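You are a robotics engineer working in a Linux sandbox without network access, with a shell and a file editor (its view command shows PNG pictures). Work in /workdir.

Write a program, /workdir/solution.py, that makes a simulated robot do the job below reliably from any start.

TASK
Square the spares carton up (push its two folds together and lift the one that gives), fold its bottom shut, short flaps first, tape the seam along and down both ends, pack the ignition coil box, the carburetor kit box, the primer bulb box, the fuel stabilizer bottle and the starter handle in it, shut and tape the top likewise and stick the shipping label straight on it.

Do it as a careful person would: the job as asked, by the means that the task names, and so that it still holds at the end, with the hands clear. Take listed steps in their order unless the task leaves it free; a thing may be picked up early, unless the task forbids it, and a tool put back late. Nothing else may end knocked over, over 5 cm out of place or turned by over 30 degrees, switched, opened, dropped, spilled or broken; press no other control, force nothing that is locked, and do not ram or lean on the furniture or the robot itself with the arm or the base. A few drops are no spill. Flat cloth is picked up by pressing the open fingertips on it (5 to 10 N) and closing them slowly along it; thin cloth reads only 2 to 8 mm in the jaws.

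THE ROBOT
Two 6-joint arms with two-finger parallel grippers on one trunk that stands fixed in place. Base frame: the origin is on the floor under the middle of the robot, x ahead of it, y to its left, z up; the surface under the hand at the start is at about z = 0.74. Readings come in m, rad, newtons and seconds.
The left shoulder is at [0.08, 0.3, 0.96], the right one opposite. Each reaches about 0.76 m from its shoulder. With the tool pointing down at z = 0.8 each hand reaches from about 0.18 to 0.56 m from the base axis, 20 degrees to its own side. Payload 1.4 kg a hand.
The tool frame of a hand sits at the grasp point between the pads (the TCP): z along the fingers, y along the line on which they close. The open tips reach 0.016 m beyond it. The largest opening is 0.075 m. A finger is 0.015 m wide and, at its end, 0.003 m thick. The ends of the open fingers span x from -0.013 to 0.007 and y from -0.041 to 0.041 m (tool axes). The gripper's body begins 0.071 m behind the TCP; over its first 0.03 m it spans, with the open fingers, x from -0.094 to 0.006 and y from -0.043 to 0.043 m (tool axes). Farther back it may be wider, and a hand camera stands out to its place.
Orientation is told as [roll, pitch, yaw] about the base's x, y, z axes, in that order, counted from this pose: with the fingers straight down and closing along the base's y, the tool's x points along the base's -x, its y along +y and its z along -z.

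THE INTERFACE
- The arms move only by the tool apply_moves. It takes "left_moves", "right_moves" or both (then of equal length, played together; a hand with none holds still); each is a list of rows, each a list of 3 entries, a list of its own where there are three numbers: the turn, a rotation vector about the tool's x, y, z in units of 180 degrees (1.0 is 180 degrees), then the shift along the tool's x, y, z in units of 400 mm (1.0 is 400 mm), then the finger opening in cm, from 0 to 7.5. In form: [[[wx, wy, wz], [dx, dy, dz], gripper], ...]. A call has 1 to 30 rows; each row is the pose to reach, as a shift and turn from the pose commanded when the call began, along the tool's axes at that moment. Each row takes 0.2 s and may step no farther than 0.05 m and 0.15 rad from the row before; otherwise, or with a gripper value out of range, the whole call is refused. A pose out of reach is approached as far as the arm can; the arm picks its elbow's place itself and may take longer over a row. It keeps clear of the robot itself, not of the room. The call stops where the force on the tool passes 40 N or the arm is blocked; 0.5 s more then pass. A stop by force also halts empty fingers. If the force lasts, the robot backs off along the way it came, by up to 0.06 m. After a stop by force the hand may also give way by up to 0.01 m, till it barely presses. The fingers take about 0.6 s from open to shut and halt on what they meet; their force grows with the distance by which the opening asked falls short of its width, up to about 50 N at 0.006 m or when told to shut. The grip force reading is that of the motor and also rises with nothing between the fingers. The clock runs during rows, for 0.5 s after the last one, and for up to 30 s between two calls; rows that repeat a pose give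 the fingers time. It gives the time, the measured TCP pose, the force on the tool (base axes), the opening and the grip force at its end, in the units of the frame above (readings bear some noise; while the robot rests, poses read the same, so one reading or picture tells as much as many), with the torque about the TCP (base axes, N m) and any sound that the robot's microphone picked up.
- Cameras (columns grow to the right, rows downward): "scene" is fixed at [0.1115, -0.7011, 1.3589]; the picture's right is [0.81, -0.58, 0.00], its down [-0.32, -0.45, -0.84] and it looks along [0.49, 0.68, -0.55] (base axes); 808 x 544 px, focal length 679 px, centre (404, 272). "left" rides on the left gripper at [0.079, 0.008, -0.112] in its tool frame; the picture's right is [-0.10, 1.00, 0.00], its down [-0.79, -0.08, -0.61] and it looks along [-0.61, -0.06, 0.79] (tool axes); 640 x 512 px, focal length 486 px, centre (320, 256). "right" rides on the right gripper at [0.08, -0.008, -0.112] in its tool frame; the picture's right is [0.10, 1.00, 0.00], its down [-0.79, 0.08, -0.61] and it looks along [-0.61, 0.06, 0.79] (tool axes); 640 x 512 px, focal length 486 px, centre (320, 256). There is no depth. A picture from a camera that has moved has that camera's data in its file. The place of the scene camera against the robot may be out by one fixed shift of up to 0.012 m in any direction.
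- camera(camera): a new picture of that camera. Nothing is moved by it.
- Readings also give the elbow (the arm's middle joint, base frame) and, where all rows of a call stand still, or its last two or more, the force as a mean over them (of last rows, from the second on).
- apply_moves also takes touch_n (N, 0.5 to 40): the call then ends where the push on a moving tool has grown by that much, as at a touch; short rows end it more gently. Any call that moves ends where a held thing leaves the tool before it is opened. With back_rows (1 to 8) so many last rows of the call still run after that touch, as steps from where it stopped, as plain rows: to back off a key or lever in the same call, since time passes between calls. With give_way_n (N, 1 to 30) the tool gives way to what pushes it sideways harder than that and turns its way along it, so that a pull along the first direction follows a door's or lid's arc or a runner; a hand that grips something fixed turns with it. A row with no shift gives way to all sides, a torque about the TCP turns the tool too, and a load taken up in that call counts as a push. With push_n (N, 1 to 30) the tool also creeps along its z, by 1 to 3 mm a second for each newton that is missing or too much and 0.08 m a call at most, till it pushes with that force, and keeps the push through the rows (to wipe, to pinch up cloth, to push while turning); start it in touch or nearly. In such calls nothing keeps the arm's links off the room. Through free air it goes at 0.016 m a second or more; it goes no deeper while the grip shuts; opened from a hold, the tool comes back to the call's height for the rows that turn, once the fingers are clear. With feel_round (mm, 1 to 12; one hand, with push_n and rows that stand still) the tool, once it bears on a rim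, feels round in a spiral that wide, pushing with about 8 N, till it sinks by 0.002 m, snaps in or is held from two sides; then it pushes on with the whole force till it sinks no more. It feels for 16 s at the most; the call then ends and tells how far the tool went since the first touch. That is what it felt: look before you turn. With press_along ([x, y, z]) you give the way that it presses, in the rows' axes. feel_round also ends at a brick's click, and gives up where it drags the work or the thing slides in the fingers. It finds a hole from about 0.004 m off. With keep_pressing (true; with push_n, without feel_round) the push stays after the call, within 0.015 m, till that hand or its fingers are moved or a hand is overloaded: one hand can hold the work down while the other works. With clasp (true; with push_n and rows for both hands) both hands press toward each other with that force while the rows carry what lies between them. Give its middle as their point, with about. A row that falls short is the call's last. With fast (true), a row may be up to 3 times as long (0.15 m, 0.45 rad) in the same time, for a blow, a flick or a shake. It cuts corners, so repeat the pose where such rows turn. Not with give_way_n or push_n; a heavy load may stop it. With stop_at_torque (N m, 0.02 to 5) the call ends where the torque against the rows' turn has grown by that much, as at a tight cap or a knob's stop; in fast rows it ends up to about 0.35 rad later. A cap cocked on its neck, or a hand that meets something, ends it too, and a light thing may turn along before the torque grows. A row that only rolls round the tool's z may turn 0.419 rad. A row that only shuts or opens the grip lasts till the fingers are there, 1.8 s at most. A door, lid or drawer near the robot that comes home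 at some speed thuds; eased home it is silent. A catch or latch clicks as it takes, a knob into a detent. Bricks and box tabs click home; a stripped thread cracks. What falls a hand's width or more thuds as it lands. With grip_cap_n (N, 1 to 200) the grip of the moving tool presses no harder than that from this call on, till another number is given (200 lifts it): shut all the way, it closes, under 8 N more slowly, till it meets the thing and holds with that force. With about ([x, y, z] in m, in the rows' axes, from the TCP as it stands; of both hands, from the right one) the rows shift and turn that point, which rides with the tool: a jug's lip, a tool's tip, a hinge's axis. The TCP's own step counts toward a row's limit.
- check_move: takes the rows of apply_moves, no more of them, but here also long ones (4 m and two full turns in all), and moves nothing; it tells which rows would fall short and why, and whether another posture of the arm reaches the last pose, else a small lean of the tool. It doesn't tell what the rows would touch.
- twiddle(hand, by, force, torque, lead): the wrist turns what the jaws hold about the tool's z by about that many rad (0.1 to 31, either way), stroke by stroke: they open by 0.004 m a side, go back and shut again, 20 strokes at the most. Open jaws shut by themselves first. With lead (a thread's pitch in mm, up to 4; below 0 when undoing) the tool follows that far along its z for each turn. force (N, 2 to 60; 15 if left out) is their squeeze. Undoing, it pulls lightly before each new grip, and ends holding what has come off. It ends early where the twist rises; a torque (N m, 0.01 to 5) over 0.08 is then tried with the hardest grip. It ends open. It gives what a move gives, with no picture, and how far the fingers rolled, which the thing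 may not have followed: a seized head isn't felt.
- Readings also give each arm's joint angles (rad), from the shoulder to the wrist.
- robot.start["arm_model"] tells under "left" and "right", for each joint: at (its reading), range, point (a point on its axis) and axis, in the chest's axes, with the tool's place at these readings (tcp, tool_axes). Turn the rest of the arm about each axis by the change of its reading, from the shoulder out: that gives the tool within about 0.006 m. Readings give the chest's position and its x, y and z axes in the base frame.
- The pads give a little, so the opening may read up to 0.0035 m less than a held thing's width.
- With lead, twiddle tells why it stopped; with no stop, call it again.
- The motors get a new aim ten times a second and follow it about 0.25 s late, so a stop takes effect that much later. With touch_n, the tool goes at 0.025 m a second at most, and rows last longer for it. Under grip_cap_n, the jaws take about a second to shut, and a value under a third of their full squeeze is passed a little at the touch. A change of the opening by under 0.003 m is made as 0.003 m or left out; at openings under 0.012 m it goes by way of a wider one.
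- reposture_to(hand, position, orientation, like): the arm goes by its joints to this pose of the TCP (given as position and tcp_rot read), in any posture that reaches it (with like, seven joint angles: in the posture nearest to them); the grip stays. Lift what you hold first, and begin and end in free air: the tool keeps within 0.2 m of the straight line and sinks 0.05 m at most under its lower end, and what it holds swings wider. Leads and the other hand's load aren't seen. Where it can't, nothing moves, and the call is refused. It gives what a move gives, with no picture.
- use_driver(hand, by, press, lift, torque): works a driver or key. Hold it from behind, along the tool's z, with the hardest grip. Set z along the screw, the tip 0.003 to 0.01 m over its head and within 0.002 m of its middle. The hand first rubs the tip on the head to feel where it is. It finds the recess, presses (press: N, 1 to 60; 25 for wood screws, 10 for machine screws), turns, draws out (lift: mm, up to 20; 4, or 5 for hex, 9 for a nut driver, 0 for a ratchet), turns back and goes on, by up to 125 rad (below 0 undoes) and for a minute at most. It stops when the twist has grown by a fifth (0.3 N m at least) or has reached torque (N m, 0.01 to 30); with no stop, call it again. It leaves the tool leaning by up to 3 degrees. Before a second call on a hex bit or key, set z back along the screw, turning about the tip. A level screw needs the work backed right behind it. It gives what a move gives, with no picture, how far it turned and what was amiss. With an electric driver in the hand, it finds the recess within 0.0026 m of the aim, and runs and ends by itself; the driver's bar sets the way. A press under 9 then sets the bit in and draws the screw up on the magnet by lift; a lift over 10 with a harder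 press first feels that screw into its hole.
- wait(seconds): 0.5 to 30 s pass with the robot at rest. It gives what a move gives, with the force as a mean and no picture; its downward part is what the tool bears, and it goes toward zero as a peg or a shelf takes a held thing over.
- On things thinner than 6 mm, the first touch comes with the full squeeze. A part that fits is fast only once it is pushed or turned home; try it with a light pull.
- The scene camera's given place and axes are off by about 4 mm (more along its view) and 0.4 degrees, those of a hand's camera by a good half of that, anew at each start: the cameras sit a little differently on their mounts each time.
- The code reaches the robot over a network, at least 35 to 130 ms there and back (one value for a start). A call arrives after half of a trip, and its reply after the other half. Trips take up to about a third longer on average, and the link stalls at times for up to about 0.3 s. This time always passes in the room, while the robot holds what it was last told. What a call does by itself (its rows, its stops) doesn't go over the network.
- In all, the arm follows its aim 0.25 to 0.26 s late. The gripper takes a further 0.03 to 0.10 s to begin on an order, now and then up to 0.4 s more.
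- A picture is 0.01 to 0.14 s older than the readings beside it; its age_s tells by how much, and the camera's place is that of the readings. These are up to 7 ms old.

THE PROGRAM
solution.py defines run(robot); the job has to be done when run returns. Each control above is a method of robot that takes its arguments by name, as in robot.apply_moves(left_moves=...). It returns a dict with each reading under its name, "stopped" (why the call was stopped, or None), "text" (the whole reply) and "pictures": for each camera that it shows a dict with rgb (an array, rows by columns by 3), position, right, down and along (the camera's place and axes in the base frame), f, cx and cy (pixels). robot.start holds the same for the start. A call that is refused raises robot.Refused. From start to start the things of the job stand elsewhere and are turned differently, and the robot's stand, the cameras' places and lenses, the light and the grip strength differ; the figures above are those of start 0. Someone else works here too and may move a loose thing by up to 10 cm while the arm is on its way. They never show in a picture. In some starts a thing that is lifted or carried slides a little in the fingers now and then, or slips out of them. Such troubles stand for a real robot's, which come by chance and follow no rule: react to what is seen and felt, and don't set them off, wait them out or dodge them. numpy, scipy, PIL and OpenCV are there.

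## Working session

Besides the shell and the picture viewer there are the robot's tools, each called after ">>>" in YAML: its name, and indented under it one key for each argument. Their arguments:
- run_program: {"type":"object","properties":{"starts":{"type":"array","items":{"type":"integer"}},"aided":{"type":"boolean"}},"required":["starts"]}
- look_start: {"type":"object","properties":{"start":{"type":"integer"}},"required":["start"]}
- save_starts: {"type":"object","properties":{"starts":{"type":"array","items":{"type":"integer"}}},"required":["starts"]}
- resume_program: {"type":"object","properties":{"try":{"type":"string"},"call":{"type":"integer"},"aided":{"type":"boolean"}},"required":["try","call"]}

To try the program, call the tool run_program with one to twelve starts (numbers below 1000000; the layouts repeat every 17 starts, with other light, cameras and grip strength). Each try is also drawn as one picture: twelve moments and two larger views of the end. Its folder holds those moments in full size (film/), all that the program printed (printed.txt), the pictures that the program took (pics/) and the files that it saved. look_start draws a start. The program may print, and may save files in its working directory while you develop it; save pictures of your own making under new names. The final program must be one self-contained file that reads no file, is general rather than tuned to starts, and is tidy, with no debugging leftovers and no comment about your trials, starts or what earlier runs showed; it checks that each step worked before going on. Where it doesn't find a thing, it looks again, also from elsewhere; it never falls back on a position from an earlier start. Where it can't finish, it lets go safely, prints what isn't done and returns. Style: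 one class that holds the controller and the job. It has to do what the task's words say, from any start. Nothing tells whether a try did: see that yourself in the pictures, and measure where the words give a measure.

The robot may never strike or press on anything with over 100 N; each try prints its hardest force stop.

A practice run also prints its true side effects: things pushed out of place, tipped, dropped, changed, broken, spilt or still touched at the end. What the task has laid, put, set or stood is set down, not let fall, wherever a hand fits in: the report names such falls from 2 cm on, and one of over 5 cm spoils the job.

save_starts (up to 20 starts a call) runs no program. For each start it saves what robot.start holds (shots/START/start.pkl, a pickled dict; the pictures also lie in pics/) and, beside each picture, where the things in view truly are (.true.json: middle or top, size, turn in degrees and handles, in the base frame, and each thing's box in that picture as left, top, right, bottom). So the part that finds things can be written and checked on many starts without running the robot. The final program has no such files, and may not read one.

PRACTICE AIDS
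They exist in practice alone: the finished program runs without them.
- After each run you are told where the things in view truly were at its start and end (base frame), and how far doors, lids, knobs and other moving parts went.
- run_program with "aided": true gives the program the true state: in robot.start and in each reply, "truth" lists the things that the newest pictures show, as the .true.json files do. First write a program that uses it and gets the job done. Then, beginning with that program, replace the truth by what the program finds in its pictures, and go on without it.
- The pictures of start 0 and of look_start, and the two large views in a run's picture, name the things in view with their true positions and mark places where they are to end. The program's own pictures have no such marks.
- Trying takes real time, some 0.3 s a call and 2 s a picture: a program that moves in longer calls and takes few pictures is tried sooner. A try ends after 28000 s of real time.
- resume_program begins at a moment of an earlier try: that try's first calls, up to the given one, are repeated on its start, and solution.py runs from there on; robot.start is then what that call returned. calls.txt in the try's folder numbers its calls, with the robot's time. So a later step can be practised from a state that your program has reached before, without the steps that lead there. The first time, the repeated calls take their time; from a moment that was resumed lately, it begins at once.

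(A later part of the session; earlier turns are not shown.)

View /workdir/v/a.png

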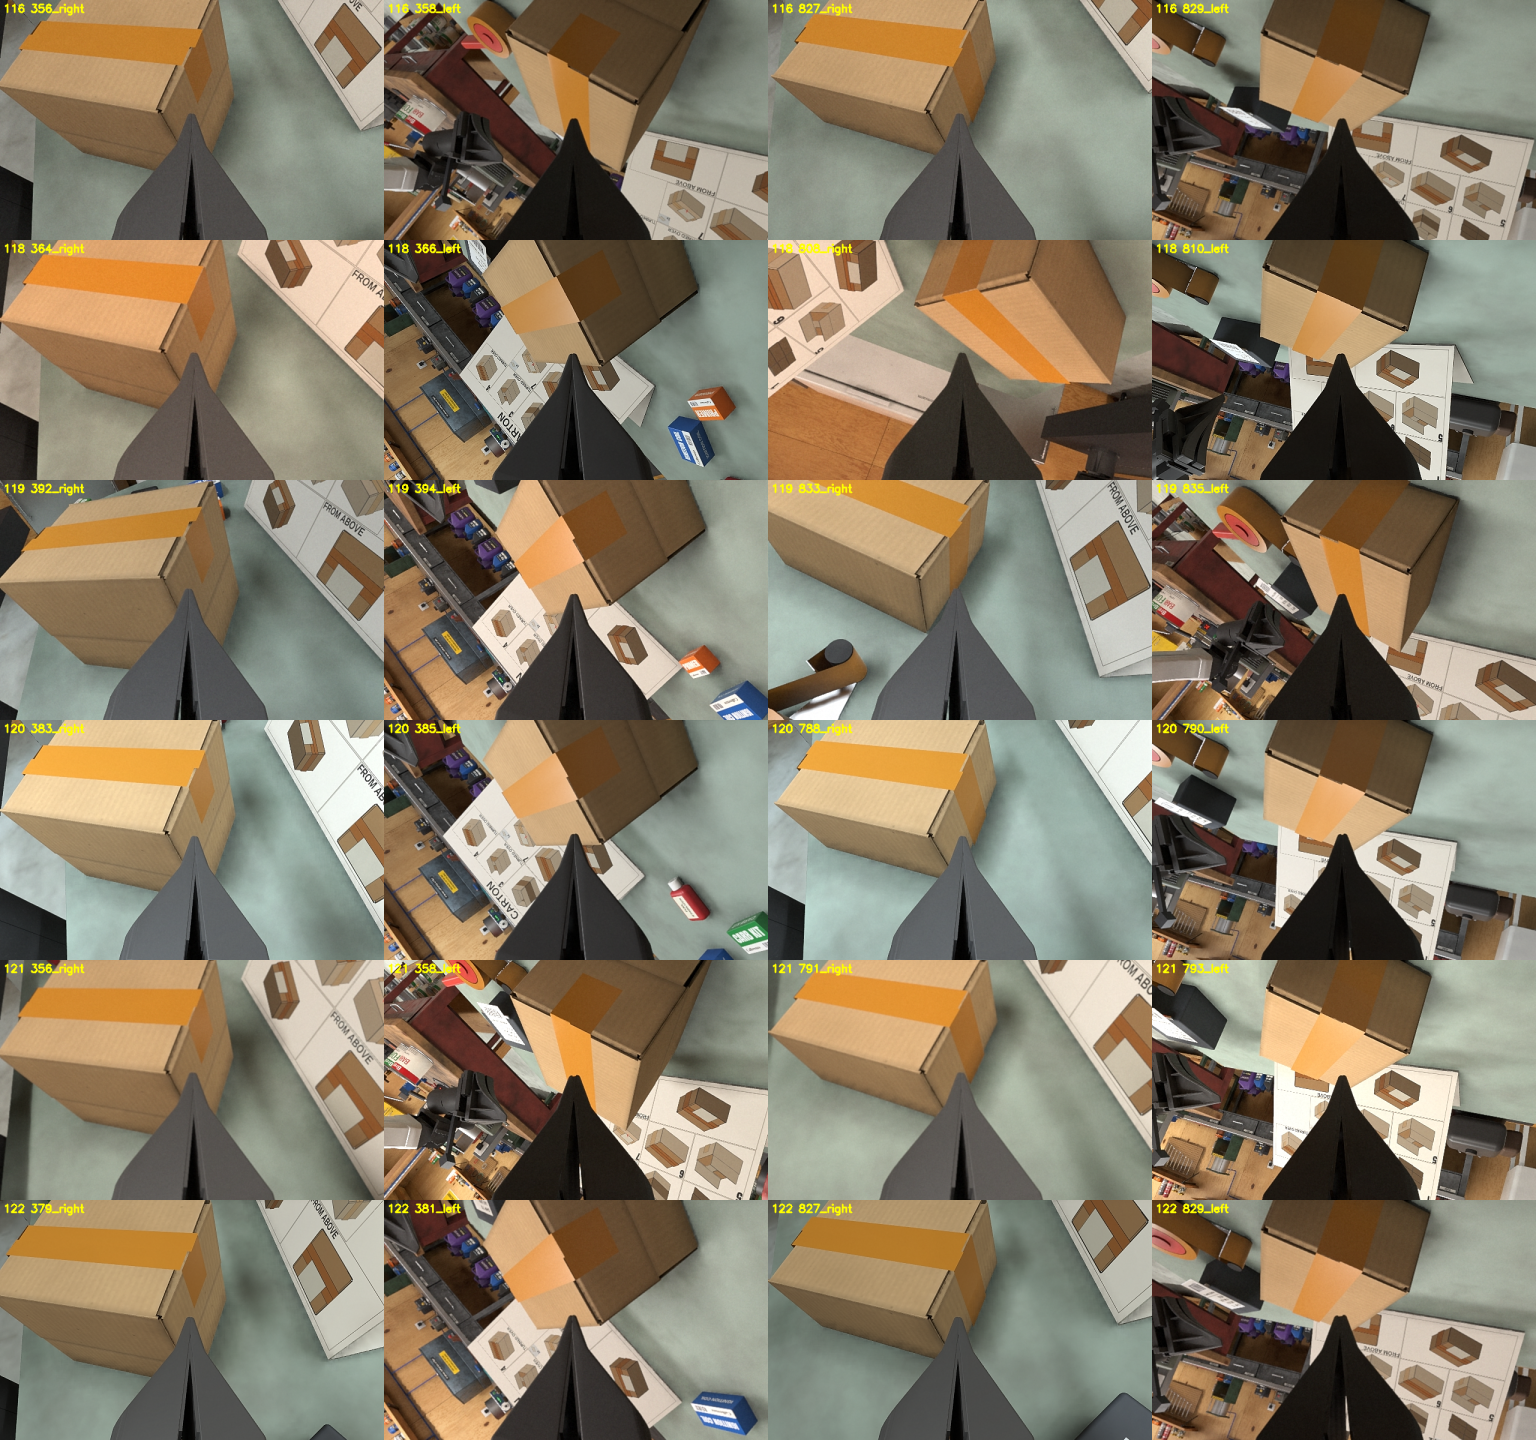

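```bash
cd /workdir; grep -n -v "apply_moves$\|camera$" runs/109_start112/calls.txt | cut -c1-220 | head -20; echo; grep -n -v "apply_moves$\|camera$" runs/109_start121/calls.txt | cut -c1-220 | head; cat src/i_pack.py
```

```text
222:222 414.4 s wait
267:267 495.0 s wait
285:285 529.5 s wait
318:318 588.8 s wait
334:334 611.3 s reposture_to
335:335 612.0 s reposture_to
396:396 723.4 s reposture_to
397:397 724.2 s reposture_to
419:419 754.5 s reposture_to
420:420 755.2 s reposture_to
441:441 781.9 s reposture_to
442:442 782.6 s reposture_to
516:516 920.8 s wait
702:702 1161.7 s wait
720:720 1196.3 s wait
734:734 1221.8 s reposture_to
735:735 1222.5 s reposture_to
760:760 1262.7 s wait

167:167 359.1 s wait
200:200 421.0 s wait
218:218 457.5 s wait
251:251 520.5 s wait
378:378 765.6 s wait
623:623 1101.2 s wait
641:641 1137.1 s wait
655:655 1161.5 s reposture_to
656:656 1162.4 s reposture_to
679:679 1199.4 s wait

    # ------------------------------------------------------------ packing

    def plan_stowing(self, name, thing):
        axes, slot = about(UP, heading(seam(self.carton, 90)[1])), SPARES[name].slot
        goal = make_thing(self.carton.origin - (HEIGHT / 2 - 1.5 * CARD) * UP + axes @ slot, axes)
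        return self.plan_move(name, thing, goal, HEIGHT + 0.03 - slot[2], np.sign(slot[1]) * vec(0, 5, 10, 14, 17))

    def packed(self, name):
        return box_distance(self.things[name].origin, [(self.carton.origin, self.carton.axes, vec(LENGTH, WIDTH, 1) / 2)])[0] < 0

    def pack(self, name):
        for tries in range(5):
            if self.packed(name):
                return
            self.stand(TOP, self.across)
            plan = self.things[name].axes[2, 2] > 0.5 and self.doubts[name] < 2 and self.plan_stowing(name, self.things[name])
            if plan and (plan.worth > 0.3 or tries):
                self.transfer(name, plan)
                self.trace("packed", plan.hand)  #D
                self.see_carton()
            else:
                self.bring(name, self.work_zone()[:1] + disc(self.across.origin, 0.15, 1), packing=True)
        raise RuntimeError(f"the {name} can't be put into the carton")

    # ------------------------------------------------------------ the label

    @staticmethod
    def label_spot(carton, pinch):
        """Where the label is to lie: lengthwise on one of the flaps, with its y away from the end that is pinched."""
        top, along = seam(carton, 70)
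        return make_thing(top + pinch.flap * LABEL_ASIDE * np.cross(along, UP), about(UP, heading(along) - 90))

    def label_pose(self, carton, pinch, angle, rise=0.0, back=0.0):
        """The tool pose in which the label's free end lies on its spot and the label rises from there at this angle."""
        span = 0.99 * (LABEL[1] - pinch.depth)
        place = vec(pinch.aside, LABEL[1] / 2 - span * cos(angle), span * sin(angle) + rise)
        place = place - back * level(heading(pinch.axes[:, 2]))
        return gripping(self.label_spot(carton, pinch), (place - pinch.axes @ TIP, pinch.axes))

    def plan_label(self, name, bearing):
        """How the right hand pinches the label, by its end or else by a corner, so that it can also lay it on the carton
        when that has this bearing. The fingers meet the label tilted; it then lies in their plane, which slopes as it is laid."""
        thing, feeder, carton = self.things[name], self.things["label feeder"], standing(self.carton, origin=self.across.origin)
        carton = shifted(carton, (0, 0, wrap(bearing - heading(carton.axes[:, 0]), 180)))
        depth, least = (0.022, 14) if name == "label" else (0.014, 28)
        skew, tilt, flip, slope = np.array(list(product(
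            (0, 45, -45, 60, -60, 75, -75), range(least, 50, 7), (0, 180), (12, 20, 28, 35)))).T
        G, flat = (about(UP, skew) @ about(X, -90 - angle) @ about(UP, flip) for angle in (tilt, 0))
        peel = np.where(skew[:, None] == 0, PEEL, CORNER_PEEL)
        pinches = [SimpleNamespace(aside=0.026 * np.sign(a), depth=depth, flap=1 if a > 0 else -1, slope=b,
                                   axes=about(X, -b) @ R, peel=c) for a, b, c, R in zip(skew, slope, peel, flat)]
        g, back = LABEL_END + np.outer([pinch.aside for pinch in pinches], X) + depth * Y - G @ TIP, -flat[:, :, 2]
        boxes = self.obstacles("carton", "label feeder", "label", *SPARES) + body_of("label feeder", feeder)[:1]
        stages = [(thing.origin + (g + shift) @ thing.axes.T, thing.axes @ G, boxes + panels(carton))
                  for shift in (ZERO, 0.04 * back, peel)]
        stages += [(*map(np.array, zip(*[self.label_pose(shifted(carton, (0, 0, twist)), pinch, *stage) for pinch in pinches])),
                    boxes, panels(carton)) for stage, twist in product(LAYING, (-4, 4))]
        k, worth = self.best("right", stages, (tilt - least + abs(slope - 28)) / 25 + abs(skew) / 40 + (80 - bearing) / 100, 0)
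        print("   label plan", bearing, k is not None and (skew[k], tilt[k], flip[k], slope[k]), round(worth, 2))  #D
        return SimpleNamespace(worth=worth, place=carton, way=k is not None and (g[k], G[k], back[k], pinches[k]))

    def see_label(self):
        """Looks whether the label juts from the feeder or has dropped against its front, and tells which of the two to go by."""
        feeder, pictures = self.things["label feeder"], [self.photo("scene")]
        edge = vec(*feeder.origin[:2], TABLE) + feeder.axes @ FEEDER_EDGE
        for facing in (-feeder.axes[:, 1], UP):
            pictures += self.view("right", edge, 0.3, facing=facing)
        guesses = [feeder]
        for lean in range(45, 86, 5):
            axes = feeder.axes @ about(X, lean) @ about(UP, 180)
            foot = edge + axes[:, 1] * FEEDER_EDGE[2] / sin(lean)
            guesses.append(make_thing(foot - axes @ (LABEL_END + LABEL[1] * Y), axes))
        self.things.pop("label", None)
        label, share = max((self.match("label", guess, pictures, spread=(0.015, 0.015, 8, 0.008)) for guess in guesses),
                           key=lambda found: found[1])
        print("   label lies", label.origin + label.axes @ LABEL_BOX[0], label.axes[:, 2], round(share, 2), label.seen)  #D
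        if share < 0.5:
            raise RuntimeError("the label is neither on the feeder nor against it")
        if label.axes[2, 2] > 0.9:
            return "label feeder"
        self.things["label"] = label
        return "label"

    def take_label(self, name, place, axes, back, pinch):
        """Pinches the label, coming along its plane, and draws it off the feeder."""
        self.nudge("right", grip=0, hold=6, grip_cap_n=200)
        self.empty_grip = self.reading["right_grasp_force"]
        self.approach("right", name, (place + (pinch.depth + 0.021) * back, axes), 3.0)
        thing = self.things[name]
        self.move({"right": [gripping(thing, (place + (pinch.depth + 0.011) * back, axes))]}, speed=0.04)
        self.settle("right")
        self.move({"right": [gripping(thing, (place, axes))]}, speed=0.04)
        self.trace("at label", "right")  #D
        self.nudge("right", grip=0, hold=5, strict=False, grip_cap_n=200)
        print("   label grip", self.reading["right_width"], self.reading["right_grasp_force"], self.empty_grip)  #D
        self.trace("pinched", "right")  #D
        self.hold("right", "label")
        self.pinch = altered(pinch, home=self.aim("right"))
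        self.things.pop("label", None)
        self.nudge("right", thing.axes @ pinch.peel, speed=0.05, strict=False)
        self.trace("peeled", "right")  #D
        sheet = np.array(list(product((-0.025, 0.025), (0.04, 0.07, 0.1), [0]))) - pinch.aside * X
        self.hand["right"].held = np.c_[sheet @ about(X, pinch.slope + DROOP) @ pinch.axes + TIP, np.full(6, 0.015)]

    def see_pinch(self):
        """Looks from the left hand how far the label has turned between the fingers, so that it is laid straight all the same."""
        pinch, (p, R), sloped = self.pinch, self.pose("right"), about(X, -self.pinch.slope)

        def sheet(change):
            axes = R @ pinch.axes.T @ sloped @ about(UP, change[2]) @ about(X, -DROOP - change[3]) @ about(Y, change[4])
            place = vec(change[0] - pinch.aside, change[1] + LABEL[1] / 2 - pinch.depth, 0)
            return p + R @ TIP + axes @ place, axes, LABEL_BOX[2]

        middle, axes, _ = sheet(np.zeros(5))
        pictures, spread = self.view("left", middle, 0.28, facing=axes[:, 2], held=False), vec(0.006, 0.006, 20, 5, 6)
        fits = [fit(lambda trial: [([sheet(trial)], "white")], vec(0, 0, twist, 0, 0), spread, pictures, FAR, FURNITURE)
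                for twist in (0, 18, -18)]
        change, share, seen = max(fits, key=lambda found: found[1])
        skew = np.mean(wrap(heading(sheet(change)[1]) - heading(axes))[:2])
        t = self.seen.get("shipping label"); print("   pinch seen", f"#{self.n}", change, round(share, 2), seen, round(skew, 1), t and (t["yaw"], t["tilt"], (t["centre"] - sheet(change)[0]).round(3)))  #D
        for part in (1, 0.75, 0.5, 0.25) if share > 0.5 and seen > 30 and abs(skew) > 2.5 else ():
            turned = altered(pinch, axes=sloped @ about(UP, -part * skew) @ sloped.T @ pinch.axes)
            if all(self.solve("right", *self.label_pose(self.carton, turned, *stage))[1][0] > 0.02 for stage in LAYING):
                self.pinch = turned
                return

    def lay_label(self):
        """Lands the label's free end, lowers it taut, and lets go while the left hand holds it down."""
        def pose(*stage):
            return self.label_pose(self.carton, self.pinch, *stage)

        spot, boxes, steep = self.label_spot(self.carton, self.pinch), self.obstacles("carton"), self.pinch.slope + DROOP
        (across, along, _), spots = spot.axes.T, touching(spot.origin, UP, self.turns)
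        self.travel("right", *pose(steep, 0.03))
        self.see_pinch()
        low = arm_balls(self.arm["right"], self.solve("right", *pose(5))[0], hand_balls(-1, 0))
        k, _ = self.best("left", [(spots + x * along + z * UP, self.turns, boxes, panels(self.carton), other)
                                  for x, z, other in ((0.035, 0, low), (0.035, 0.03, low), (-0.05, 0, None))],
                         1 + self.turns[:, :, 2] @ unit(UP + 0.5 * along))
        if k is None:
            raise RuntimeError("the left hand can't press the label on")
        self.move({"right": [pose(steep, 0.03)]}, speed=0.06)
        self.check_carton()
        self.settle("right")
        self.trace("over spot", "right", "left")  #D
        self.move({"right": [pose(angle) for angle in np.linspace(steep, 5, 6)]}, speed=0.04)
        self.hold("right")
        self.travel("left", spots[k] + 0.035 * along + 0.03 * UP, self.turns[k], 0)
        self.move({"left": [(spots[k] + 0.035 * along,), (None, None, None, -6 * UP)]}, speed=0.05)
        self.nudge("right", grip=1.0, hold=2)
        self.move({"right": [pose(5, 0, 0.04), pose(5, 0.04, 0.04)]}, speed=0.04)
        self.park("right")
        way = [(None, None, None, ZERO), (self.aim("left")[0] + 0.008 * UP,)]
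        for i, x in enumerate(np.linspace(0.047, -0.047, 6)):
            for y in (0.025, 0, -0.025)[::1 - 2 * (i % 2)]:
                p = spots[k] + x * along + y * across
                way += [(p + gap * UP, None, None, -push * UP) for gap, push in (
                    (0.008, 0), (0, 2.4), (0, 4.8), (0, 4.8), (0, 2.4), (0.008, 0))]
        self.move({"left": way}, speed=0.14)
        self.nudge("left", 0.04 * UP)
        self.trace("labelled", "left")  #D

    def return_label(self):
        """Lowers a label that couldn't be laid to where it was taken, and lets go."""
        p, R = self.pinch.home
        self.travel("right", p + 0.08 * UP, R)
        self.move({"right": [(p,)]}, speed=0.05, strict=False)
        self.hold("right")
        self.nudge("right", grip=3.0, hold=3)
        self.back_off("right")

    def label(self):
        if not self.hand["right"].load:
            name = self.see_label() if self.failures else "label feeder"
            plan = self.good_enough((self.plan_label(name, bearing) for bearing in range(80, 19, -10)), 0.7)
            if not plan.way:
                raise RuntimeError("the label is out of reach")
            self.stand(TOP, plan.place)
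            self.park("left")
            self.take_label(name, *plan.way)
        self.lay_label()

    def check_label(self):
        """Looks whether the label lies straight on the top."""
        self.see_carton()
        guess = self.label_spot(self.carton, self.pinch)
        pictures = [picture for h in HANDS for picture in self.view(h, guess.origin, 0.3, facing=UP)]
        change, share, _ = fit(lambda trial: [(moved([(ZERO, *LABEL_BOX[1:])], **vars(shifted(guess, trial))), "white")],
                               ZERO, POSE_SPREAD, pictures, FAR, FURNITURE)
        print("   label seen", change, round(share, 2), _, self.T.get("shipping label", {}).get("yaw"))  #D
        if share < 0.5 or abs(change[2]) > 8:
            raise RuntimeError("the label doesn't lie straight on the carton")
```

```bash
cd /workdir; cat src/f_arrange.py
```

```text
    # ------------------------------------------------------------ handling things

    def take(self, h, name, grasp):
        """Grips a thing from above and lifts it."""
        ware, expected = WARES[name], jaw_width(name, grasp)
        self.approach(h, name, (grasp[0] + 0.065 * self.things[name].axes[2], grasp[1]), min(7.5, 100 * expected + 2.5))
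        p, R = gripping(self.things[name], grasp)
        self.move({h: [(p + 0.024 * UP, R)]}, speed=0.08)
        self.settle(h, within=0.002)
        self.move({h: [(p,)]}, speed=0.04, hold=1)
        self.settle(h, within=0.002, rounds=1)
        self.nudge(h, grip=0, hold=5, strict=False, grip_cap_n=ware.squeeze)
        print("   grip", name[:7], self.reading[h + "_width"], self.reading[h + "_grasp_force"])  #D
        thing, width = self.things[name], self.reading[h + "_width"]
        if not -0.006 < width - expected < 0.004:
            self.move({h: [(p, R), (p, R, min(7.5, 100 * width + 2.5))]}, speed=0.04, hold=3, strict=False)
            self.astray, self.doubts[name] = (name, h), self.doubts[name] + 1
            if name in SPARES and min(abs(width - ware.size[1:])) < 0.003:
                self.things[name] = lying(name, thing.origin, levelled(thing) @ about(X, 90 * (thing.axes[2, 2] > 0.5)))
            raise RuntimeError(f"the {name} wasn't gripped as it should be")
        self.homes.setdefault(name, self.things.pop(name))
        self.doubts[name] = 0
        self.hold(h, name, grasp)
        self.nudge(h, 0.01 * UP, speed=0.03)
        self.nudge(h, 0.05 * UP, speed=0.08)
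        self.see_held(h)

    def put(self, h, goal, rise=0.06):
        """Sets what a hand holds down from above."""
        hand, name = self.hand[h], self.hand[h].load
        self.travel(h, *gripping(altered(goal, origin=goal.origin + rise * UP), hand.grasp))
        self.see_held(h)
        if rise > 0.06:
            self.check_carton()
        p, R = gripping(goal, hand.grasp)
        for height, speed in ((rise, 0.08), (0.02, 0.08)):
            self.move({h: [(p + height * UP, R)]}, speed=speed)
            self.settle(h, within=0.002)
        self.move({h: [(p + 0.004 * UP,)]}, speed=0.04)
        hand.weight = 0.0
        self.move({h: [(p, R, None, -0.5 * UP)]}, speed=0.03, hold=1)
        self.rep(h)  #D
        along = level(heading(R[:, 0]))
        self.nudge(h, along * ((p + R @ hand.contact - self.point(h)) @ along), speed=0.03, hold=1)
        self.rep(h)  #D
        opening, out = 100 * jaw_width(name, hand.grasp) + 0.9, 0.03 * unit(UP - R[:, 1] * R[2, 1] * (abs(R[2, 1]) > 0.5))
        self.hold(h)
        del self.homes[name]
        self.things[name] = lying(name, goal.origin, levelled(goal), lowest(body_of(name, goal)))
        self.nudge(h, grip=opening, push=ZERO, hold=3)
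        self.move({h: [(p + out,)]}, speed=0.05)
        self.move({h: [(p + out + (rise - 0.03) * UP,)]})

    def plan_move(self, name, thing, goal, rise=0.06, leans=(0,)):
        """Which hand takes a spare to the goal, with which grasp, and how it lands there; None if neither can."""
        spare, plans = SPARES[name], []
        way, end, tilt, ahead, lean, pitch = np.array(list(product(
            (0, 180), (0, 180), (-40, -30, -20, -15, -10, -5, 0, 10, 20, 30, 40), np.unique(np.linspace(*spare.stretch, 5)),
            leans, (0, 7, -7) if len(leans) > 1 else (0,)))).T
        G = about(UP, way) @ about(Y, -tilt) @ about(X, 180)
        g = np.outer(ahead, X) + max(0.005, spare.size[2] - 0.019) * UP - G @ TIP
        A = goal.axes @ about(X, lean) @ about(Y, pitch) @ about(UP, end)
        o = goal.origin + np.outer(np.abs(A[:, 2, :2]) @ spare.size[:2] / 2, UP)
        boxes, table = self.obstacles(name)[1:], FURNITURE[:1]
        flaps = [(centre, axes, half + 0.015) for centre, axes, half in panels(self.carton)[8:] if rise > 0.06]
        take, put = (thing.origin + g @ thing.axes.T, thing.axes @ G), (o + np.einsum("nij,nj->ni", A, g), A @ G)
        costs = 8 * abs(ahead - np.mean(spare.stretch)) + abs(lean) / 100 + abs(tilt) / 300 + abs(pitch) / 50
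        for h in HANDS:
            slack = 0.01 * level(heading(thing.origin - COLUMN * vec(1, SIDE[h], 1)))
            stages = [(put[0] + height * UP, put[1], boxes, table) for height in (0, rise / 3, rise)]
            stages += [(take[0] + shift, take[1], boxes + flaps, table) for shift in (ZERO, 0.065 * UP + slack)]
            k, worth = self.best(h, stages, costs, 100 * spare.width + 0.5)
            if k is not None:
                plans.append(SimpleNamespace(hand=h, grasp=(g[k], G[k]), goal=make_thing(o[k], A[k]), rise=rise, worth=worth))
                print("   move plan", name[:7], h, way[k], end[k], tilt[k], ahead[k], lean[k], pitch[k], round(worth, 2))  #D
        return max(plans, key=lambda plan: plan.worth, default=None)

    def transfer(self, name, plan):
        self.park(OTHER[plan.hand])
        self.take(plan.hand, name, plan.grasp)
        self.put(plan.hand, plan.goal, plan.rise)

    # ------------------------------------------------------------ making room

    def on_table(self, points):
        """How far inside the table's edge points lie."""
        centre, axes, half = self.table
        return (half[:2] - np.abs((points[..., :2] - centre[:2]) @ axes[:2, :2])).min(-1)

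    def fixtures(self):
        """The things on the table that mustn't be pushed."""
        return self.obstacles("carton", *SPARES)[len(FURNITURE):]

    def choose_places(self):
        """Where the carton is to stand: across the robot for most work, and slanted for the long flaps and the tape."""
        def worth(place, usual):
            room = min(box_distance(place.origin, self.fixtures()).min() - 0.175, self.on_table(place.origin) - 0.09, 0)
            return 3 * room - norm(place.origin[:2] - usual)

        def taping_worth(place):
            p, R = zip(*gun_poses(GUN_GRASP, place), *gun_poses(GUN_GRASP, altered(place, origin=place.origin - FLAP * UP)))
            ease = self.ease("right", np.array(p), np.array(R), 2.2, self.obstacles("carton", "tape gun", *SPARES)).min()
            return worth(place, (0.42, -0.02)) + 0.08 * min(ease, 0.6) - abs(heading(place.axes[:, 0]) - 150) / 1000

        places = [standing(make_carton(vec(x, y, 0), about(UP, 90)))
                  for x, y in product(np.arange(0.37, 0.46, 0.01), np.arange(-0.06, 0.09, 0.02))]
        self.across = max(places, key=lambda place: worth(place, (0.39, 0)))
        self.hold("right", "tape gun", GUN_GRASP)
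        self.slanted = max((shifted(place, (0, 0, twist)) for place, twist in product(places, (48, 54, 60))), key=taping_worth)
        self.hold("right")
        print("   places", self.across.origin, self.slanted.origin, heading(self.slanted.axes[:, 0]))  #D

    def work_zone(self):
        """Where no spare should lie: round the places of the carton, and behind them."""
        return [(self.across.origin + 0.2 * X, np.eye(3), vec(0.2, 0.15, 1))] + [
            box for place in (self.across, self.slanted) for box in disc(place.origin, 0.19, 1)]

    def plan_drag(self, name, thing, half, changes, costs):
        """The best way to slide a thing of this half size by one of the changes (x, y, turn), as the changes along it."""
        grid = np.array(list(product(*[np.linspace(-size, size, int(size / 0.015) + 2) for size in half[:2]], [0])))
        grid, shares = grid @ levelled(thing).T, np.linspace(0, 1, 13)[:, None]
        detours = np.r_[[ZERO], np.random.default_rng(0).normal(0, vec(0.05, 0.05, 15 * changes[:, 2].any()), (40, 3))]
        loose = self.obstacles(name, "tape gun", "label feeder", "leaflet")[len(FURNITURE):]
        found, least = None, np.inf
        for k in np.argsort(costs):
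            if costs[k] < least:
                paths = shares * changes[k] + (1 - np.abs(2 * shares - 1)) * detours[:, None]
                middles = (thing.origin + paths) * vec(1, 1, 0) + (TABLE + 0.008) * UP
                points = middles[:, :, None] + (grid @ about(UP, -paths[..., 2].ravel())).reshape(*paths.shape[:2], -1, 3)
                hard = box_distance(points, self.fixtures()).min((2, 3))
                bumps = (box_distance(points, loose).min((1, 2)) < 0.008).sum(1)
                totals = (costs[k] + norm(detours / vec(0.3, 0.3, 150)) + 0.4 * bumps
                          + 200 * np.maximum(np.minimum(hard[0, 0] - 0.002 + 0.05 * shares.T, 0.02) - hard, 0).max(1)
                          + 100 * np.maximum(0.05 - self.on_table(middles)[:, 4:].min(1), 0))
                if totals.min() < least:
                    found, least = paths[totals.argmin()], totals.min()
        print("   drag plan", name[:7], found[6], found[-1], round(least, 2))  #D
        return found

    def plan_press(self, name, thing, path, options, above=0.05):
        """The tool poses in which the hands press on a thing along its path, or None. An option is {hand: spot from its middle}.

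        The fingers hold worst when their narrow, straight side faces down."""
        boxes, turns = self.obstacles(name), self.turns[self.turns[:, 2, 2] < -0.4]
        top = vec(*thing.origin[:2], TABLE + 2.5 * CARD) if name == "carton" else crown(name, thing)

        def poses(spot, change, R, rise=0.0):
            return touching(top + vec(*change[:2], rise) + about(UP, change[2]) @ spot, UP, R), R

        def stages_of(option, h):
            stages = []
            for change, rise in [(path[0], above), (path[-1], above)] + [(change, 0) for change in path[::3]]:
                spin = about(UP, change[2])
                body = moved(body_of(name, thing), top - spin @ top + vec(*change[:2], 0), spin)
                stages.append((*poses(option[h], change, turns, rise), boxes, body))
            return stages, 1 + turns[:, 2, 2] + 2 * np.maximum(-turns[:, 2, 0] - 0.3, 0)

        found, _ = self.share(options, stages_of)
        print("   press", name[:7], found and {h: turns[k][:, 2].round(1) for h, k in found[1].items()}, round(_, 2))  #D
        return found and {h: [poses(found[0][h], change, turns[k]) for change in path] for h, k in found[1].items()}

    def drag(self, ways, rise, force):
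        """Slides a thing over the table by pressing the fingertips on it; tells whether they have stayed on it."""
        self.move({h: [(way[0][0] + 0.01 * UP, way[0][1])] for h, way in ways.items()}, speed=0.06)
        self.settle(*ways, within=0.002)
        press, lack = dict.fromkeys(ways, force), dict.fromkeys(ways, 0.0)
        for _ in range(3):
            press = {h: press[h] + 0.6 * max(lack[h], 0) for h in ways}
            self.move({h: [ways[h][0], (None, None, None, -press[h] * UP)] for h in ways}, speed=0.04, hold=2, strict=False)
            self.rep(*ways)  #D
            lack = {h: force - self.reading[h + "_ft_force"][2] for h in ways}
            if max(lack.values()) < 0.5 * force:
                break
        self.move({h: [(*b, None, 0.3 * force * unit(b[0] - a[0]) - press[h] * UP) for a, b in zip(way, way[1:])]
                   for h, way in ways.items()}, speed=0.05, hold=1, strict=False)
        self.rep(*ways)  #D
        stayed = all(self.pose(h)[0][2] > way[-1][0][2] - 0.014 for h, way in ways.items())
        self.move({h: [(*self.pose(h), None, ZERO), (self.pose(h)[0] + rise * UP,)] for h in ways}, speed=0.06)
        return stayed

    def drag_spare(self, name, path):
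        old = self.things[name]
        options = [{h: -0.22 * SPARES[name].size[2] * unit(path[1])} for h in HANDS]
        ways = self.plan_press(name, old, path, options) or self.plan_press(name, old, path[:7], options)
        if not ways:
            raise RuntimeError(f"the {name} is out of reach")
        (h, way), = ways.items()
        self.park(OTHER[h])
        if self.doubts.pop(name, 0) > 1:
            self.travel(h, way[0][0] + 0.05 * UP, way[0][1], 0)
        else:
            self.approach(h, name, ((way[0][0] + 0.05 * UP - old.origin) @ old.axes, old.axes.T @ way[0][1]), 0)
        stayed = self.drag({h: [(p + self.things[name].origin - old.origin, R) for p, R in way]}, 0.05, 5)
        self.things[name] = shifted(old, path[len(way) - 1 if stayed else 2])
        self.see(name, h)

    def plan_toppling(self, name):
        """How a spare that stands on a narrow side is gripped by its faces and set down leaning, so that it tips over."""
        thing, boxes, plans = self.things[name], self.obstacles(name)[1:], []
        top, middle = max(((c[2] + np.abs(R[2]) @ half, c) for c, R, half in body_of(name, thing)), key=lambda pair: pair[0])
        edge, free = np.cross(thing.axes[:, 2], UP), self.free_spots(name, middle, self.work_zone())[0][0]
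        way, tilt = np.array(list(product((0, 180), range(-40, 41, 10)))).T
        R = frame(UP, edge) @ about(UP, way) @ about(Y, -tilt) @ about(X, 180)
        g, G = (vec(*middle[:2], top - 0.017) - R @ TIP - thing.origin) @ thing.axes, thing.axes.T @ R
        for h, spot, lean, twist in product(HANDS, (middle, free), (55, -55), (0, 45, -45)):
            goal = lying(name, spot, about(UP, twist) @ about(edge, lean) @ thing.axes)
            stages = [(at.origin + g @ at.axes.T + rise * UP, at.axes @ G, boxes, FURNITURE[:1])
                      for at, rise in product((thing, goal), (0, 0.065))]
            costs = abs(tilt) / 100 + 10 * max(0.08 - box_distance(spot, boxes).min(), 0)
            k, worth = self.best(h, stages, costs, 100 * SPARES[name].size[2] + 2)
            if k is not None:
                plans.append(SimpleNamespace(hand=h, grasp=(g[k], G[k]), goal=goal, rise=0.06, worth=worth))
        return self.good_enough(plans)

    def free_spots(self, name, near, zone):
        """Handy places for a spare outside the zone, the best first: the place, its bearing from the arm and its cost."""
        side, reach, bearing = np.array(list(product((1, -1), np.arange(0.26, 0.57, 0.05), range(-60, 125, 7)))).T
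        spots = np.c_[COLUMN[0] + reach * cos(bearing), side * (COLUMN[1] + reach * sin(bearing)), np.full(len(side), TABLE)]
        room = np.minimum(box_distance(spots, self.obstacles(name)[1:]).min(1), self.on_table(spots) + 0.015)
        costs = (norm(spots - near) + 10 * np.maximum(0.09 - room, 0) + 3 * np.maximum(abs(reach - 0.37) - 0.06, 0)
                 + 0.3 * (side < 0) + (norm(spots - near) < 0.03) + 9 * (room < 0.06))
        inside = box_distance(spots, zone).min(1) < 0.055
        costs = costs + inside * (1 + 2 * norm(spots - spots[np.argmin(costs + 9 * inside)]))
        free = [k for k in np.argsort(costs) if room[k] > 0.06]
        if not free:
            raise RuntimeError(f"there is no room for the {name}")
        return spots[free], (side * bearing)[free], costs[free]

    def bring(self, name, zone, packing=False):
        """Lays a spare flat, or moves it to a handy place outside the zone: carries it where it can be gripped, else drags it.

        One that can't be made out may lean on something; pressed on and dragged, it comes to lie flat."""
        def carries():
            for (spot, bearing), twist in product(zip(spots[:8], bearings), (0, 45, -45, 90)):
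                goal = make_thing(spot, about(UP, bearing + twist))
                plan = self.plan_move(name, thing, goal)
                if plan:
                    onward = self.plan_stowing(name, goal) if packing else plan
                    yield altered(plan, worth=min(plan.worth, max(onward.worth + 0.5 if onward else 0, 0.01)))

        thing, plain = self.things[name], self.doubts[name] < 2
        flat = thing.axes[2, 2] > 0.5
        if not flat and not plain:
            thing = self.things[name] = lying(name, crown(name, thing), np.eye(3))
        spots, bearings, costs = self.free_spots(name, thing.origin, zone)
        at_hand = plain and flat and self.plan_move(name, thing, thing)
        if plain and not flat and (plan := self.plan_toppling(name)):
            self.transfer(name, plan)
            self.see(name, plan.hand)
        elif at_hand and (plan := self.good_enough(carries(), 0.8)) and plan.worth > 0:
            self.transfer(name, plan)
        else:
            shifts = (spots - thing.origin) * vec(1, 1, 0)
            costs = 3 * costs + 60 * np.maximum(norm(shifts) - 0.25, 0)
            self.drag_spare(name, self.plan_drag(name, thing, SPARES[name].size / 2, shifts, costs))

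    def plan_sliding(self, carton, patience, above):
        """The path on which the flat carton goes to where both hands get at its folds, and where the hands may press on it."""
        goals = np.array([(*carton.origin[:2], heading(carton.axes[:, 0])),
                          *product(np.arange(0.33, 0.46, 0.03), np.arange(-0.06, 0.13, 0.03), range(-125, -54, 10))])
        changes, costs = wrap(goals - goals[0]), np.abs(wrap(goals - vec(0.38, 0, -85))) @ vec(10, 6, 0.02)
        awkward = np.interp([self.square_worth(shifted(carton, change)) for change in changes], (-3, 0, 0.6), (30, 2, 0))
        path = self.plan_drag("carton", carton, FLAT, changes, costs - (norm(changes) == 0) / patience + awkward)
        options = [{h: 0.09 * SIDE[h] * level(90 + twist - path[-1][2] / 2) for h in HANDS} for twist in (0, 25, -25)]
        if not path.any() or self.plan_press("carton", carton, path, options, above):
            return path, options
        return self.plan_drag("carton", carton, FLAT, changes[1:] * vec(1, 1, 0), costs[1:]), [{h: ZERO} for h in HANDS]

    def clear(self, zone):
        """Takes all spares out of a zone."""
        def distance(name):
            thing, spare = self.things[name], SPARES[name]
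            return box_distance(thing.origin + spare.balls[:, :3] @ thing.axes.T, zone).min() - spare.size[2] / 2

        for _ in range(12):
            inside = [name for name in SPARES if distance(name) < 0]
            print("   astray", inside)  #D
            if not inside:
                return
            self.bring(min(inside, key=lambda name: norm(self.things[name].origin - COLUMN)), zone)
        raise RuntimeError("the work place couldn't be cleared")

    def arrange(self):
        """Clears the work place of spares, and slides the flat carton there."""
        for slides in range(5):
            flat, rise = opened(self.carton, 2.0), 0.04 + WIDTH * sin(self.carton.skew)
            path, options = self.plan_sliding(flat, 1 / (1 + slides), rise)
            zone = [(c.origin, levelled(c), FLAT + 0.01) for c in (shifted(flat, change) for change in path)]
            origin, axes, _ = zone[-1]
            squaring = [(origin - 0.025 * axes[:, 0], axes, FLAT + vec(0.03, 0.01, 0)),
                        (origin - FLAT[0] * axes[:, 0], axes, vec(0.1, 0.07, 1))]
            self.clear(zone[2:] * bool(path.any()) + squaring + self.work_zone())
            if not path.any():
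                return
            ways = self.plan_press("carton", flat, path, options, rise)
            if ways:
                self.reach({h: [(way[0][0] + rise * UP, way[0][1], 0)] for h, way in ways.items()})
                self.drag(ways, rise, 7)
                self.carton, self.maybe = shifted(self.carton, path[-1]), [shifted(flat, path[-1]), self.carton]
                self.see_carton()
        raise RuntimeError("the flat carton couldn't be slid to the work place")
```

```bash
cd /workdir; cat src/g_job.py; cat src/j_run.py
```

```text
    # ------------------------------------------------------------ the carton

    def plan_carry(self, start, goal):
        """How both hands clasp the carton by two walls and take it to the goal: their ways and the plan's worth.

        A carton that is tipped is clasped near its weight's middle, so that it turns with the fingertips and doesn't swing."""
        spin = rotvec_of(goal.axes @ start.axes.T)
        count = 2 + int(np.degrees(norm(spin)) / 8)
        cartons = [standing(start, origin=start.origin + (goal.origin - start.origin) * f, axes=turn(spin * f) @ start.axes)
                   for f in np.linspace(0, 1, count)]
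        cartons = [start] + [altered(c, origin=c.origin + 0.014 * UP) for c in cartons] + [goal]
        around, lean, flip, roll = np.array(list(product(range(0, 360, 6), (52, 58, 64, 70), (0, 180), (0, 18, -18)))).T
        turns, boxes = about(X, around) @ about(Y, -lean) @ about(Y, -90) @ about(UP, 90 + flip + roll), self.obstacles("carton")
        costs = abs(lean - 62) / 60 + abs(roll) / 50
        pivot = (0.005 * goal.axes[2] + 0.011 * UP * len(start.taped)) * (start.axes[2] @ goal.axes[2] < 0.5)

        def poses(normal, carton, gap, rows=slice(None)):
            R = carton.axes @ frame(UP, normal) @ turns[rows]
            spot = pivot + normal * (np.abs(normal) @ vec(LENGTH, WIDTH, 0) / 2 + CARD + gap)
            return touching(carton.origin + carton.axes @ spot, carton.axes @ normal, R), R

        def stages_of(option, h):
            some = [(start, 0.025), (goal, 0.025)] + [(c, 0) for c in [start, goal] + cartons[1:-1:3] + cartons[-2:-1]]
            return [(*poses(option[h], c, gap), boxes, panels(c)) for c, gap in some], costs + 0.3 * abs(option[h][1])

        normals = [n for n in (X, -X, Y, -Y) if max(abs(c.axes[2] @ n) for c in (start, goal)) < 0.3
                   and (start.axes + goal.axes)[1] @ n > 0.3]
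        found, worth = self.share([{h: SIDE[h] * normal for h in HANDS} for normal in normals], stages_of)
        if found is None:
            return SimpleNamespace(worth=worth, goal=goal)
        normal, picks = found[0]["left"], found[1]
        clasped = [(c, 0, 8 if normal[0] else 5.5) for c in cartons]
        steps = [(start, 0.025, 0), (start, 0, 0), *clasped, (goal, 0, 0), (goal, 0.025, 0)]
        ways = {h: [(*poses(normal * SIDE[h], c, gap, k), 0, -squeeze * SIDE[h] * c.axes @ normal) for c, gap, squeeze in steps]
                for h, k in picks.items()}
        return SimpleNamespace(worth=worth, goal=goal, ways=ways)

    def carry(self, plan):
        """Carries the carton and looks how it stands. One that is tipped may also have stayed as it was, or have rolled on."""
        print("   carry", plan.goal.origin[:2], round(heading(plan.goal.axes[:, 0])), plan.goal.axes[:, 2].round(), round(plan.worth, 2))  #D
        self.reach(plan.ways)
        self.maybe = [plan.goal]
        for rows, speed, hold in ((slice(1, 3), 0.05, 1), (slice(3, -3), 0.1, 0), (slice(-3, None), 0.05, 0)):
            self.move({h: way[rows] for h, way in plan.ways.items()}, speed=speed, hold=hold)
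        spin = rotvec_of(plan.goal.axes @ self.carton.axes.T)
        rolled = [standing(plan.goal, origin=plan.goal.origin + run * unit(np.cross(spin, UP)), axes=turn(spin) @ plan.goal.axes)
                  for run in (0, 0.06, 0.11) if norm(spin[:2]) > 1]
        self.carton, self.maybe = plan.goal, [*rolled, self.carton]
        self.see_carton()

    @staticmethod
    def good_enough(plans, worth=0.35):
        """The first plan that is at ease, else the best."""
        seen = []
        for plan in plans:
            seen.append(plan)
            if plan.worth > worth:
                break
        return max(seen, key=lambda plan: plan.worth, default=None)

    def stand(self, end, place):
        """Stands the carton at a work place with this end up: tips it as often as it takes, and turns it.

        Where it hasn't followed a turn, the next turn is wider."""
        def at(origin, bearing, tip=0):
            return standing(carton, origin=origin, axes=about(UP, wrap(bearing - now, 180)) @ carton.axes @ about(X, tip))

        lag = 0
        for _ in range(8):
            carton, bearing = self.carton, heading(place.axes[:, 0])
            rise, now = (2 * end - 1) * carton.axes[2, 2], heading(carton.axes[:, 0])
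            if rise > 0.9 and abs(wrap(bearing - now, 180)) < 8 and norm((carton.origin - place.origin)[:2]) < 0.02:
                return
            tips = [tip for tip in (90, -90) if (2 * end - 1) * (carton.axes @ about(X, tip))[2, 2] > rise + 0.5]
            if tips:
                spots = [self.across.origin + vec(x, y, 0) for y, x in product((0, 0.035, -0.035), (0, -0.025, 0.025))]
                tips.sort(key=lambda tip: (at(spots[0], 90, tip).axes @ at(spots[0], 90).axes.T)[2, 0])
                tipped = self.good_enough(altered(self.plan_carry(at(spot, 90), at(spot, 90, tip)), spot=spot)
                                          for spot, tip in product(spots, tips))
                there = abs(wrap(now - 90, 180)) < 5 and norm((carton.origin - tipped.spot)[:2]) < 0.012
                goals = [tipped.goal] + [at(tipped.spot, 90)] * (not there)
            else:
                goals = [at(place.origin, bearing + lag)] + [at(place.origin, now + wrap(bearing - now, 180) / 2)] * bool(
                    abs(wrap(bearing - now, 180)) > 20)
            plan = self.good_enough(self.plan_carry(carton, goal) for goal in goals)
            if plan.worth == -np.inf:
                raise RuntimeError("the carton can't be clasped")
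            self.carry(plan)
            lag = np.clip(wrap(heading(plan.goal.axes[:, 0]) - heading(self.carton.axes[:, 0]), 180), -15, 15) * (abs(
                wrap(heading(self.carton.axes[:, 0]) - now, 180)) < 8)
        raise RuntimeError("the carton didn't come to stand as it should")

    # ------------------------------------------------------------ the flaps

    def plan_flap(self, h, carton, end, wall, stages, radius, side, aside, fence):
        """How a hand bears on a flap, from outside (side 1) or from inside (-1).

        A stage gives the flap's angle (None: at rest), the tips' gap from it and their distance from the hinge."""
        turns, follow = np.concatenate([self.turns] * 2), np.repeat([0.0, 0.3], len(self.turns))
        rest, boxes = carton.flaps[end, wall], self.obstacles("carton") + fence
        head_on = np.abs(turns[:, :, 2] @ walls(carton)[2][wall])

        def poses(rows, angle, gap=0.0, out=radius):
            angle = rest if angle is None else angle
            inner = max(angle, 0) if side > 0 else angle
            hinge, edge, face = flap_frame(carton, end, wall, inner)
            R = turn(np.outer(follow[rows], np.radians(inner) * np.cross(face, edge))) @ turns[rows]
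            point = hinge + FLAP * flap_frame(carton, end, wall, angle)[1] - (FLAP - out) * edge
            point = point + side * (CARD / 2 + gap) * face + aside * walls(carton)[1][wall % 2]
            return touching(point, side * face, R), R, side * face

        def at(angle, gap=0.0, out=radius, force=0.0):
            p, R, face = poses(slice(k, k + 1), angle, gap, out)
            return p[0], R[0], 0, -face * force

        k, worth = self.best(h, [(*poses(slice(None), *stage)[:2], boxes,
                                  panels(bent(carton, end, [wall], rest if stage[0] is None else stage[0]))) for stage in stages],
                             0.2 * (1 + side * turns[:, :, 2] @ flap_frame(carton, end, wall, side * 60)[2])
                             + 8 * np.maximum(head_on - 0.45, 0) * (rest < 25))
        return SimpleNamespace(hand=h, end=end, wall=wall, side=side, radius=radius, at=at, worth=worth,
                               fresh=abs(rest) < 15, angle=rest, force=CREASE[wall % 2] / radius)

    def plan_flaps(self, end, flaps, stages, radii, side=1, asides=(0,)):
        """Each hand's work on the flap of its side. The arms keep to their sides of the carton's middle."""
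        middle, _, inward, _ = walls(self.carton)
        near, far = sorted(flaps, key=lambda i: -middle[i][1])
        fence = [(self.carton.origin, frame(UP, inward[near]), vec(0.001, 0.4 if flaps == SHORT else 0.15, 0.6))]
        works = [max((self.plan_flap(h, self.carton, end, wall, stages, radius, side, aside, fence) for aside in asides),
                     key=lambda work: work.worth) for h, wall, radius in zip(HANDS, (near, far), radii)]
        print("   plans", [round(float(work.worth), 2) for work in works])  #D
        if min(work.worth for work in works) == -np.inf:
            raise RuntimeError("the flaps are out of reach")
        return works

    def sweep(self, works, goal):
        """Pushes flaps on step by step, each time with the force that the last step took; tells whether they got there."""
        for step in range(16):
            ways, gains = {}, []
            for work in works:
                angles = work.angle + work.side * np.arange(-20, 50, 1.5)
                misses = np.array([p + R @ TIP for p, R, *_ in map(work.at, angles)]) - self.point(work.hand)
                now, miss = angles[np.argmin(norm(misses))], misses[np.argmin(norm(misses))]
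                felt = self.felt(work.hand) @ work.at(now, force=1)[3]
                slid = miss @ unit(work.at(now, out=FLAP)[0] - work.at(now)[0])
                print("   sweep", work.hand, round(now), "off %.3f" % norm(miss), "f %.1f" % felt, self.felt(work.hand).round(1), "slid %.3f" % slid)  #D
                left, young = work.side * (goal - now), work.fresh and work.side * now < 40
                if work.fresh and (step == 3 and felt < 0.35 * work.force or norm(miss) > 0.016):
                    return False
                if left > 3:
                    force = np.clip(felt + 0.2 * work.force * young, 0.5 * work.force, 1.5 * work.force)
                    lead, out = min(14 if young else 22, left + 3), work.radius + np.clip(slid, -0.008, 0.008) * work.fresh
                    ways[work.hand] = [work.at(now + work.side * lead * f / 3, 0, out, force) for f in (1, 2, 3)]
                    gains.append(work.side * (now - work.angle))
                work.angle = now
            if not ways or step > 1 and max(gains) < 2.5:
                break
            self.move(ways, speed=0.07, strict=False)
        return all(work.side * (goal - work.angle) < 12 for work in works)

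    def let_spring(self, works, seconds):
        """Holds the flaps till their creases have set, lets them spring back and looks which of them have been bent."""
        self.trace("bent")  #D
        self.wait(seconds)
        self.move({work.hand: [work.at(work.angle * f) for f in np.linspace(0.95, 0.5, 5)] + [work.at(0.45 * work.angle, 0.015)]
                   for work in works}, speed=0.06)
        states = [self.carton]
        for work in works:
            states = [bent(state, work.end, [work.wall], 0.58 * work.angle) for state in states] + states
        self.carton, *self.maybe = states
        self.see_carton()

    def splay(self, end, flaps, angle):
        """Bends two opposite flaps out."""
        stages = [(None, 0.012), (None, 0.012, FLAP + 0.02), (-18,), (angle / 2,), (angle,)]
        works = self.plan_flaps(end, flaps, stages, (0.056, 0.056), -1, (0, 0.02, -0.02))
        self.reach({work.hand: [work.at(*stages[1])] for work in works})
        self.move({work.hand: [work.at(*stages[0]), work.at(None)] for work in works}, speed=0.06)
        self.settle(*HANDS, within=0.003)
        self.sweep(works, angle)
        self.let_spring(works, 4)

    def fold(self, end, flaps):
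        """Bends two opposite flaps in at once, so that each hand takes up the other's push; tells whether both came.

        Where one has been bent already, its hand pins the carton down by it while the other is bent."""
        radii = (0.058, 0.055) if flaps == LONG else (0.055, 0.055)
        works = self.plan_flaps(end, flaps, [(90,), (45,), (0,), (None, 0.004), (None, 0.02)], radii)
        self.reach({work.hand: [work.at(None, 0.02)] for work in works})
        self.move({work.hand: [work.at(None)] for work in works}, speed=0.05)
        self.settle(*HANDS, within=0.003)
        behind, ahead = sorted(works, key=lambda work: work.angle)
        if ahead.angle > max(behind.angle, 0) + 25:
            self.sweep([ahead], 90)
            self.nudge(ahead.hand, push=5 * walls(self.carton)[2][ahead.wall] - 15 * UP)
            done = self.sweep([behind], 90)
        else:
            done = self.sweep(works, 90)
        self.let_spring(works, 4 if flaps == LONG and done else 0.5)
        return done and self.carton.flaps[end, flaps].min() > 25

    def crease(self, end):
        """Bends both short flaps on into the carton, so far that they spring back only till they lie level."""
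        angle = 152 if end == BOTTOM else 145
        works = self.plan_flaps(end, SHORT, [(angle,), (90,), (None,), (None, 0.02)], (0.05, 0.05), asides=(0, 0.02, -0.02))
        self.reach({work.hand: [work.at(None, 0.02)] for work in works})
        self.move({work.hand: [work.at(None)] for work in works}, speed=0.06)
        done = self.sweep(works, 90) and self.sweep(works, angle)
        self.let_spring(works, 10)
        return done

    def shut_short(self, end):
        """Folds the short flaps in; where they stay up, the long ones are bent out of their way."""
        self.stand(end, self.across)
        if self.carton.flaps[end, SHORT].min() < 30 and not self.fold(end, SHORT):
            if self.carton.flaps[end, SHORT].max() < 25:
                self.stand(end, self.slanted)
                self.splay(end, LONG, -35)
            raise RuntimeError("the short flaps didn't go down")
        if not self.crease(end):
            raise RuntimeError("the short flaps didn't go down far enough")

    def shut_long(self, end):
        self.stand(end, self.slanted)
        if not self.fold(end, LONG):
            if self.failures and self.carton.flaps[end, LONG].max() < 15:
                self.shut_short(end)
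            raise RuntimeError("the long flaps didn't go down")

    # ------------------------------------------------------------ the whole job

    def open_top(self):
        self.stand(TOP, self.across)
        self.splay(TOP, SHORT, -80)

    def let_go(self):
        """Takes the hands off what they touch, and sets down what they hold where it came from."""
        self.move({h: [(*self.pose(h), None, ZERO)] for h in HANDS}, speed=0.05, strict=False)
        for h in HANDS:
            self.back_off(h)
        for h, hand in self.hand.items():
            if hand.load in WARES:
                self.put(h, self.homes[hand.load])

    def recover(self):
        """Lets go, and looks at the carton and for what has fallen. What fell over the carton and isn't beside it lies in it."""
        self.let_go()
        if self.across:
            self.see_carton()
        if self.astray:
            name, h = self.astray
            try:
                self.see(name, h)
            except RuntimeError:
                if name in SPARES and not self.packed(name):
                    raise
            if name in SPARES:
                self.homes.pop(name, None)
            self.astray = None

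    def attempt(self, step, *args):
        """Does a step; after a failure it lets go, looks and tries again. Tells whether the step was done."""
        for self.failures in range(7):
            try:
                if self.failures:
                    self.recover()
                step(*args)
                return True
            except Exception as trouble:
                print("Trouble:", trouble)
                self.note()  #D
        return False

    def begin(self):
        self.survey()
        self.choose_places()

    def steps(self):
        def shut(end, name):
            return [(f"folding the {name}'s short flaps", self.shut_short, end),
                    (f"folding the {name}'s long flaps", self.shut_long, end), (f"taping the {name}", self.tape, end)]

        return [("finding the things", self.begin), ("squaring the carton up", self.square_up), *shut(BOTTOM, "bottom"),
                ("standing the carton upright", self.open_top), *[(f"packing the {name}", self.pack, name) for name in SPARES],
                *shut(TOP, "top"), ("labelling the carton", self.label), ("putting the tape gun back", self.return_gun),
                ("making sure of the label", self.check_label)]

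    def work(self, steps):
        while steps and self.attempt(*steps[0][1:]):
            self.mark(steps[0][0])  #D
            steps = steps[1:]
        if steps:
            self.attempt(self.return_label if self.hand["right"].load == "label" else self.let_go)
            print("Not done:", ", ".join(step[0] for step in steps))
        for h in HANDS:
            self.attempt(self.park, h)
```

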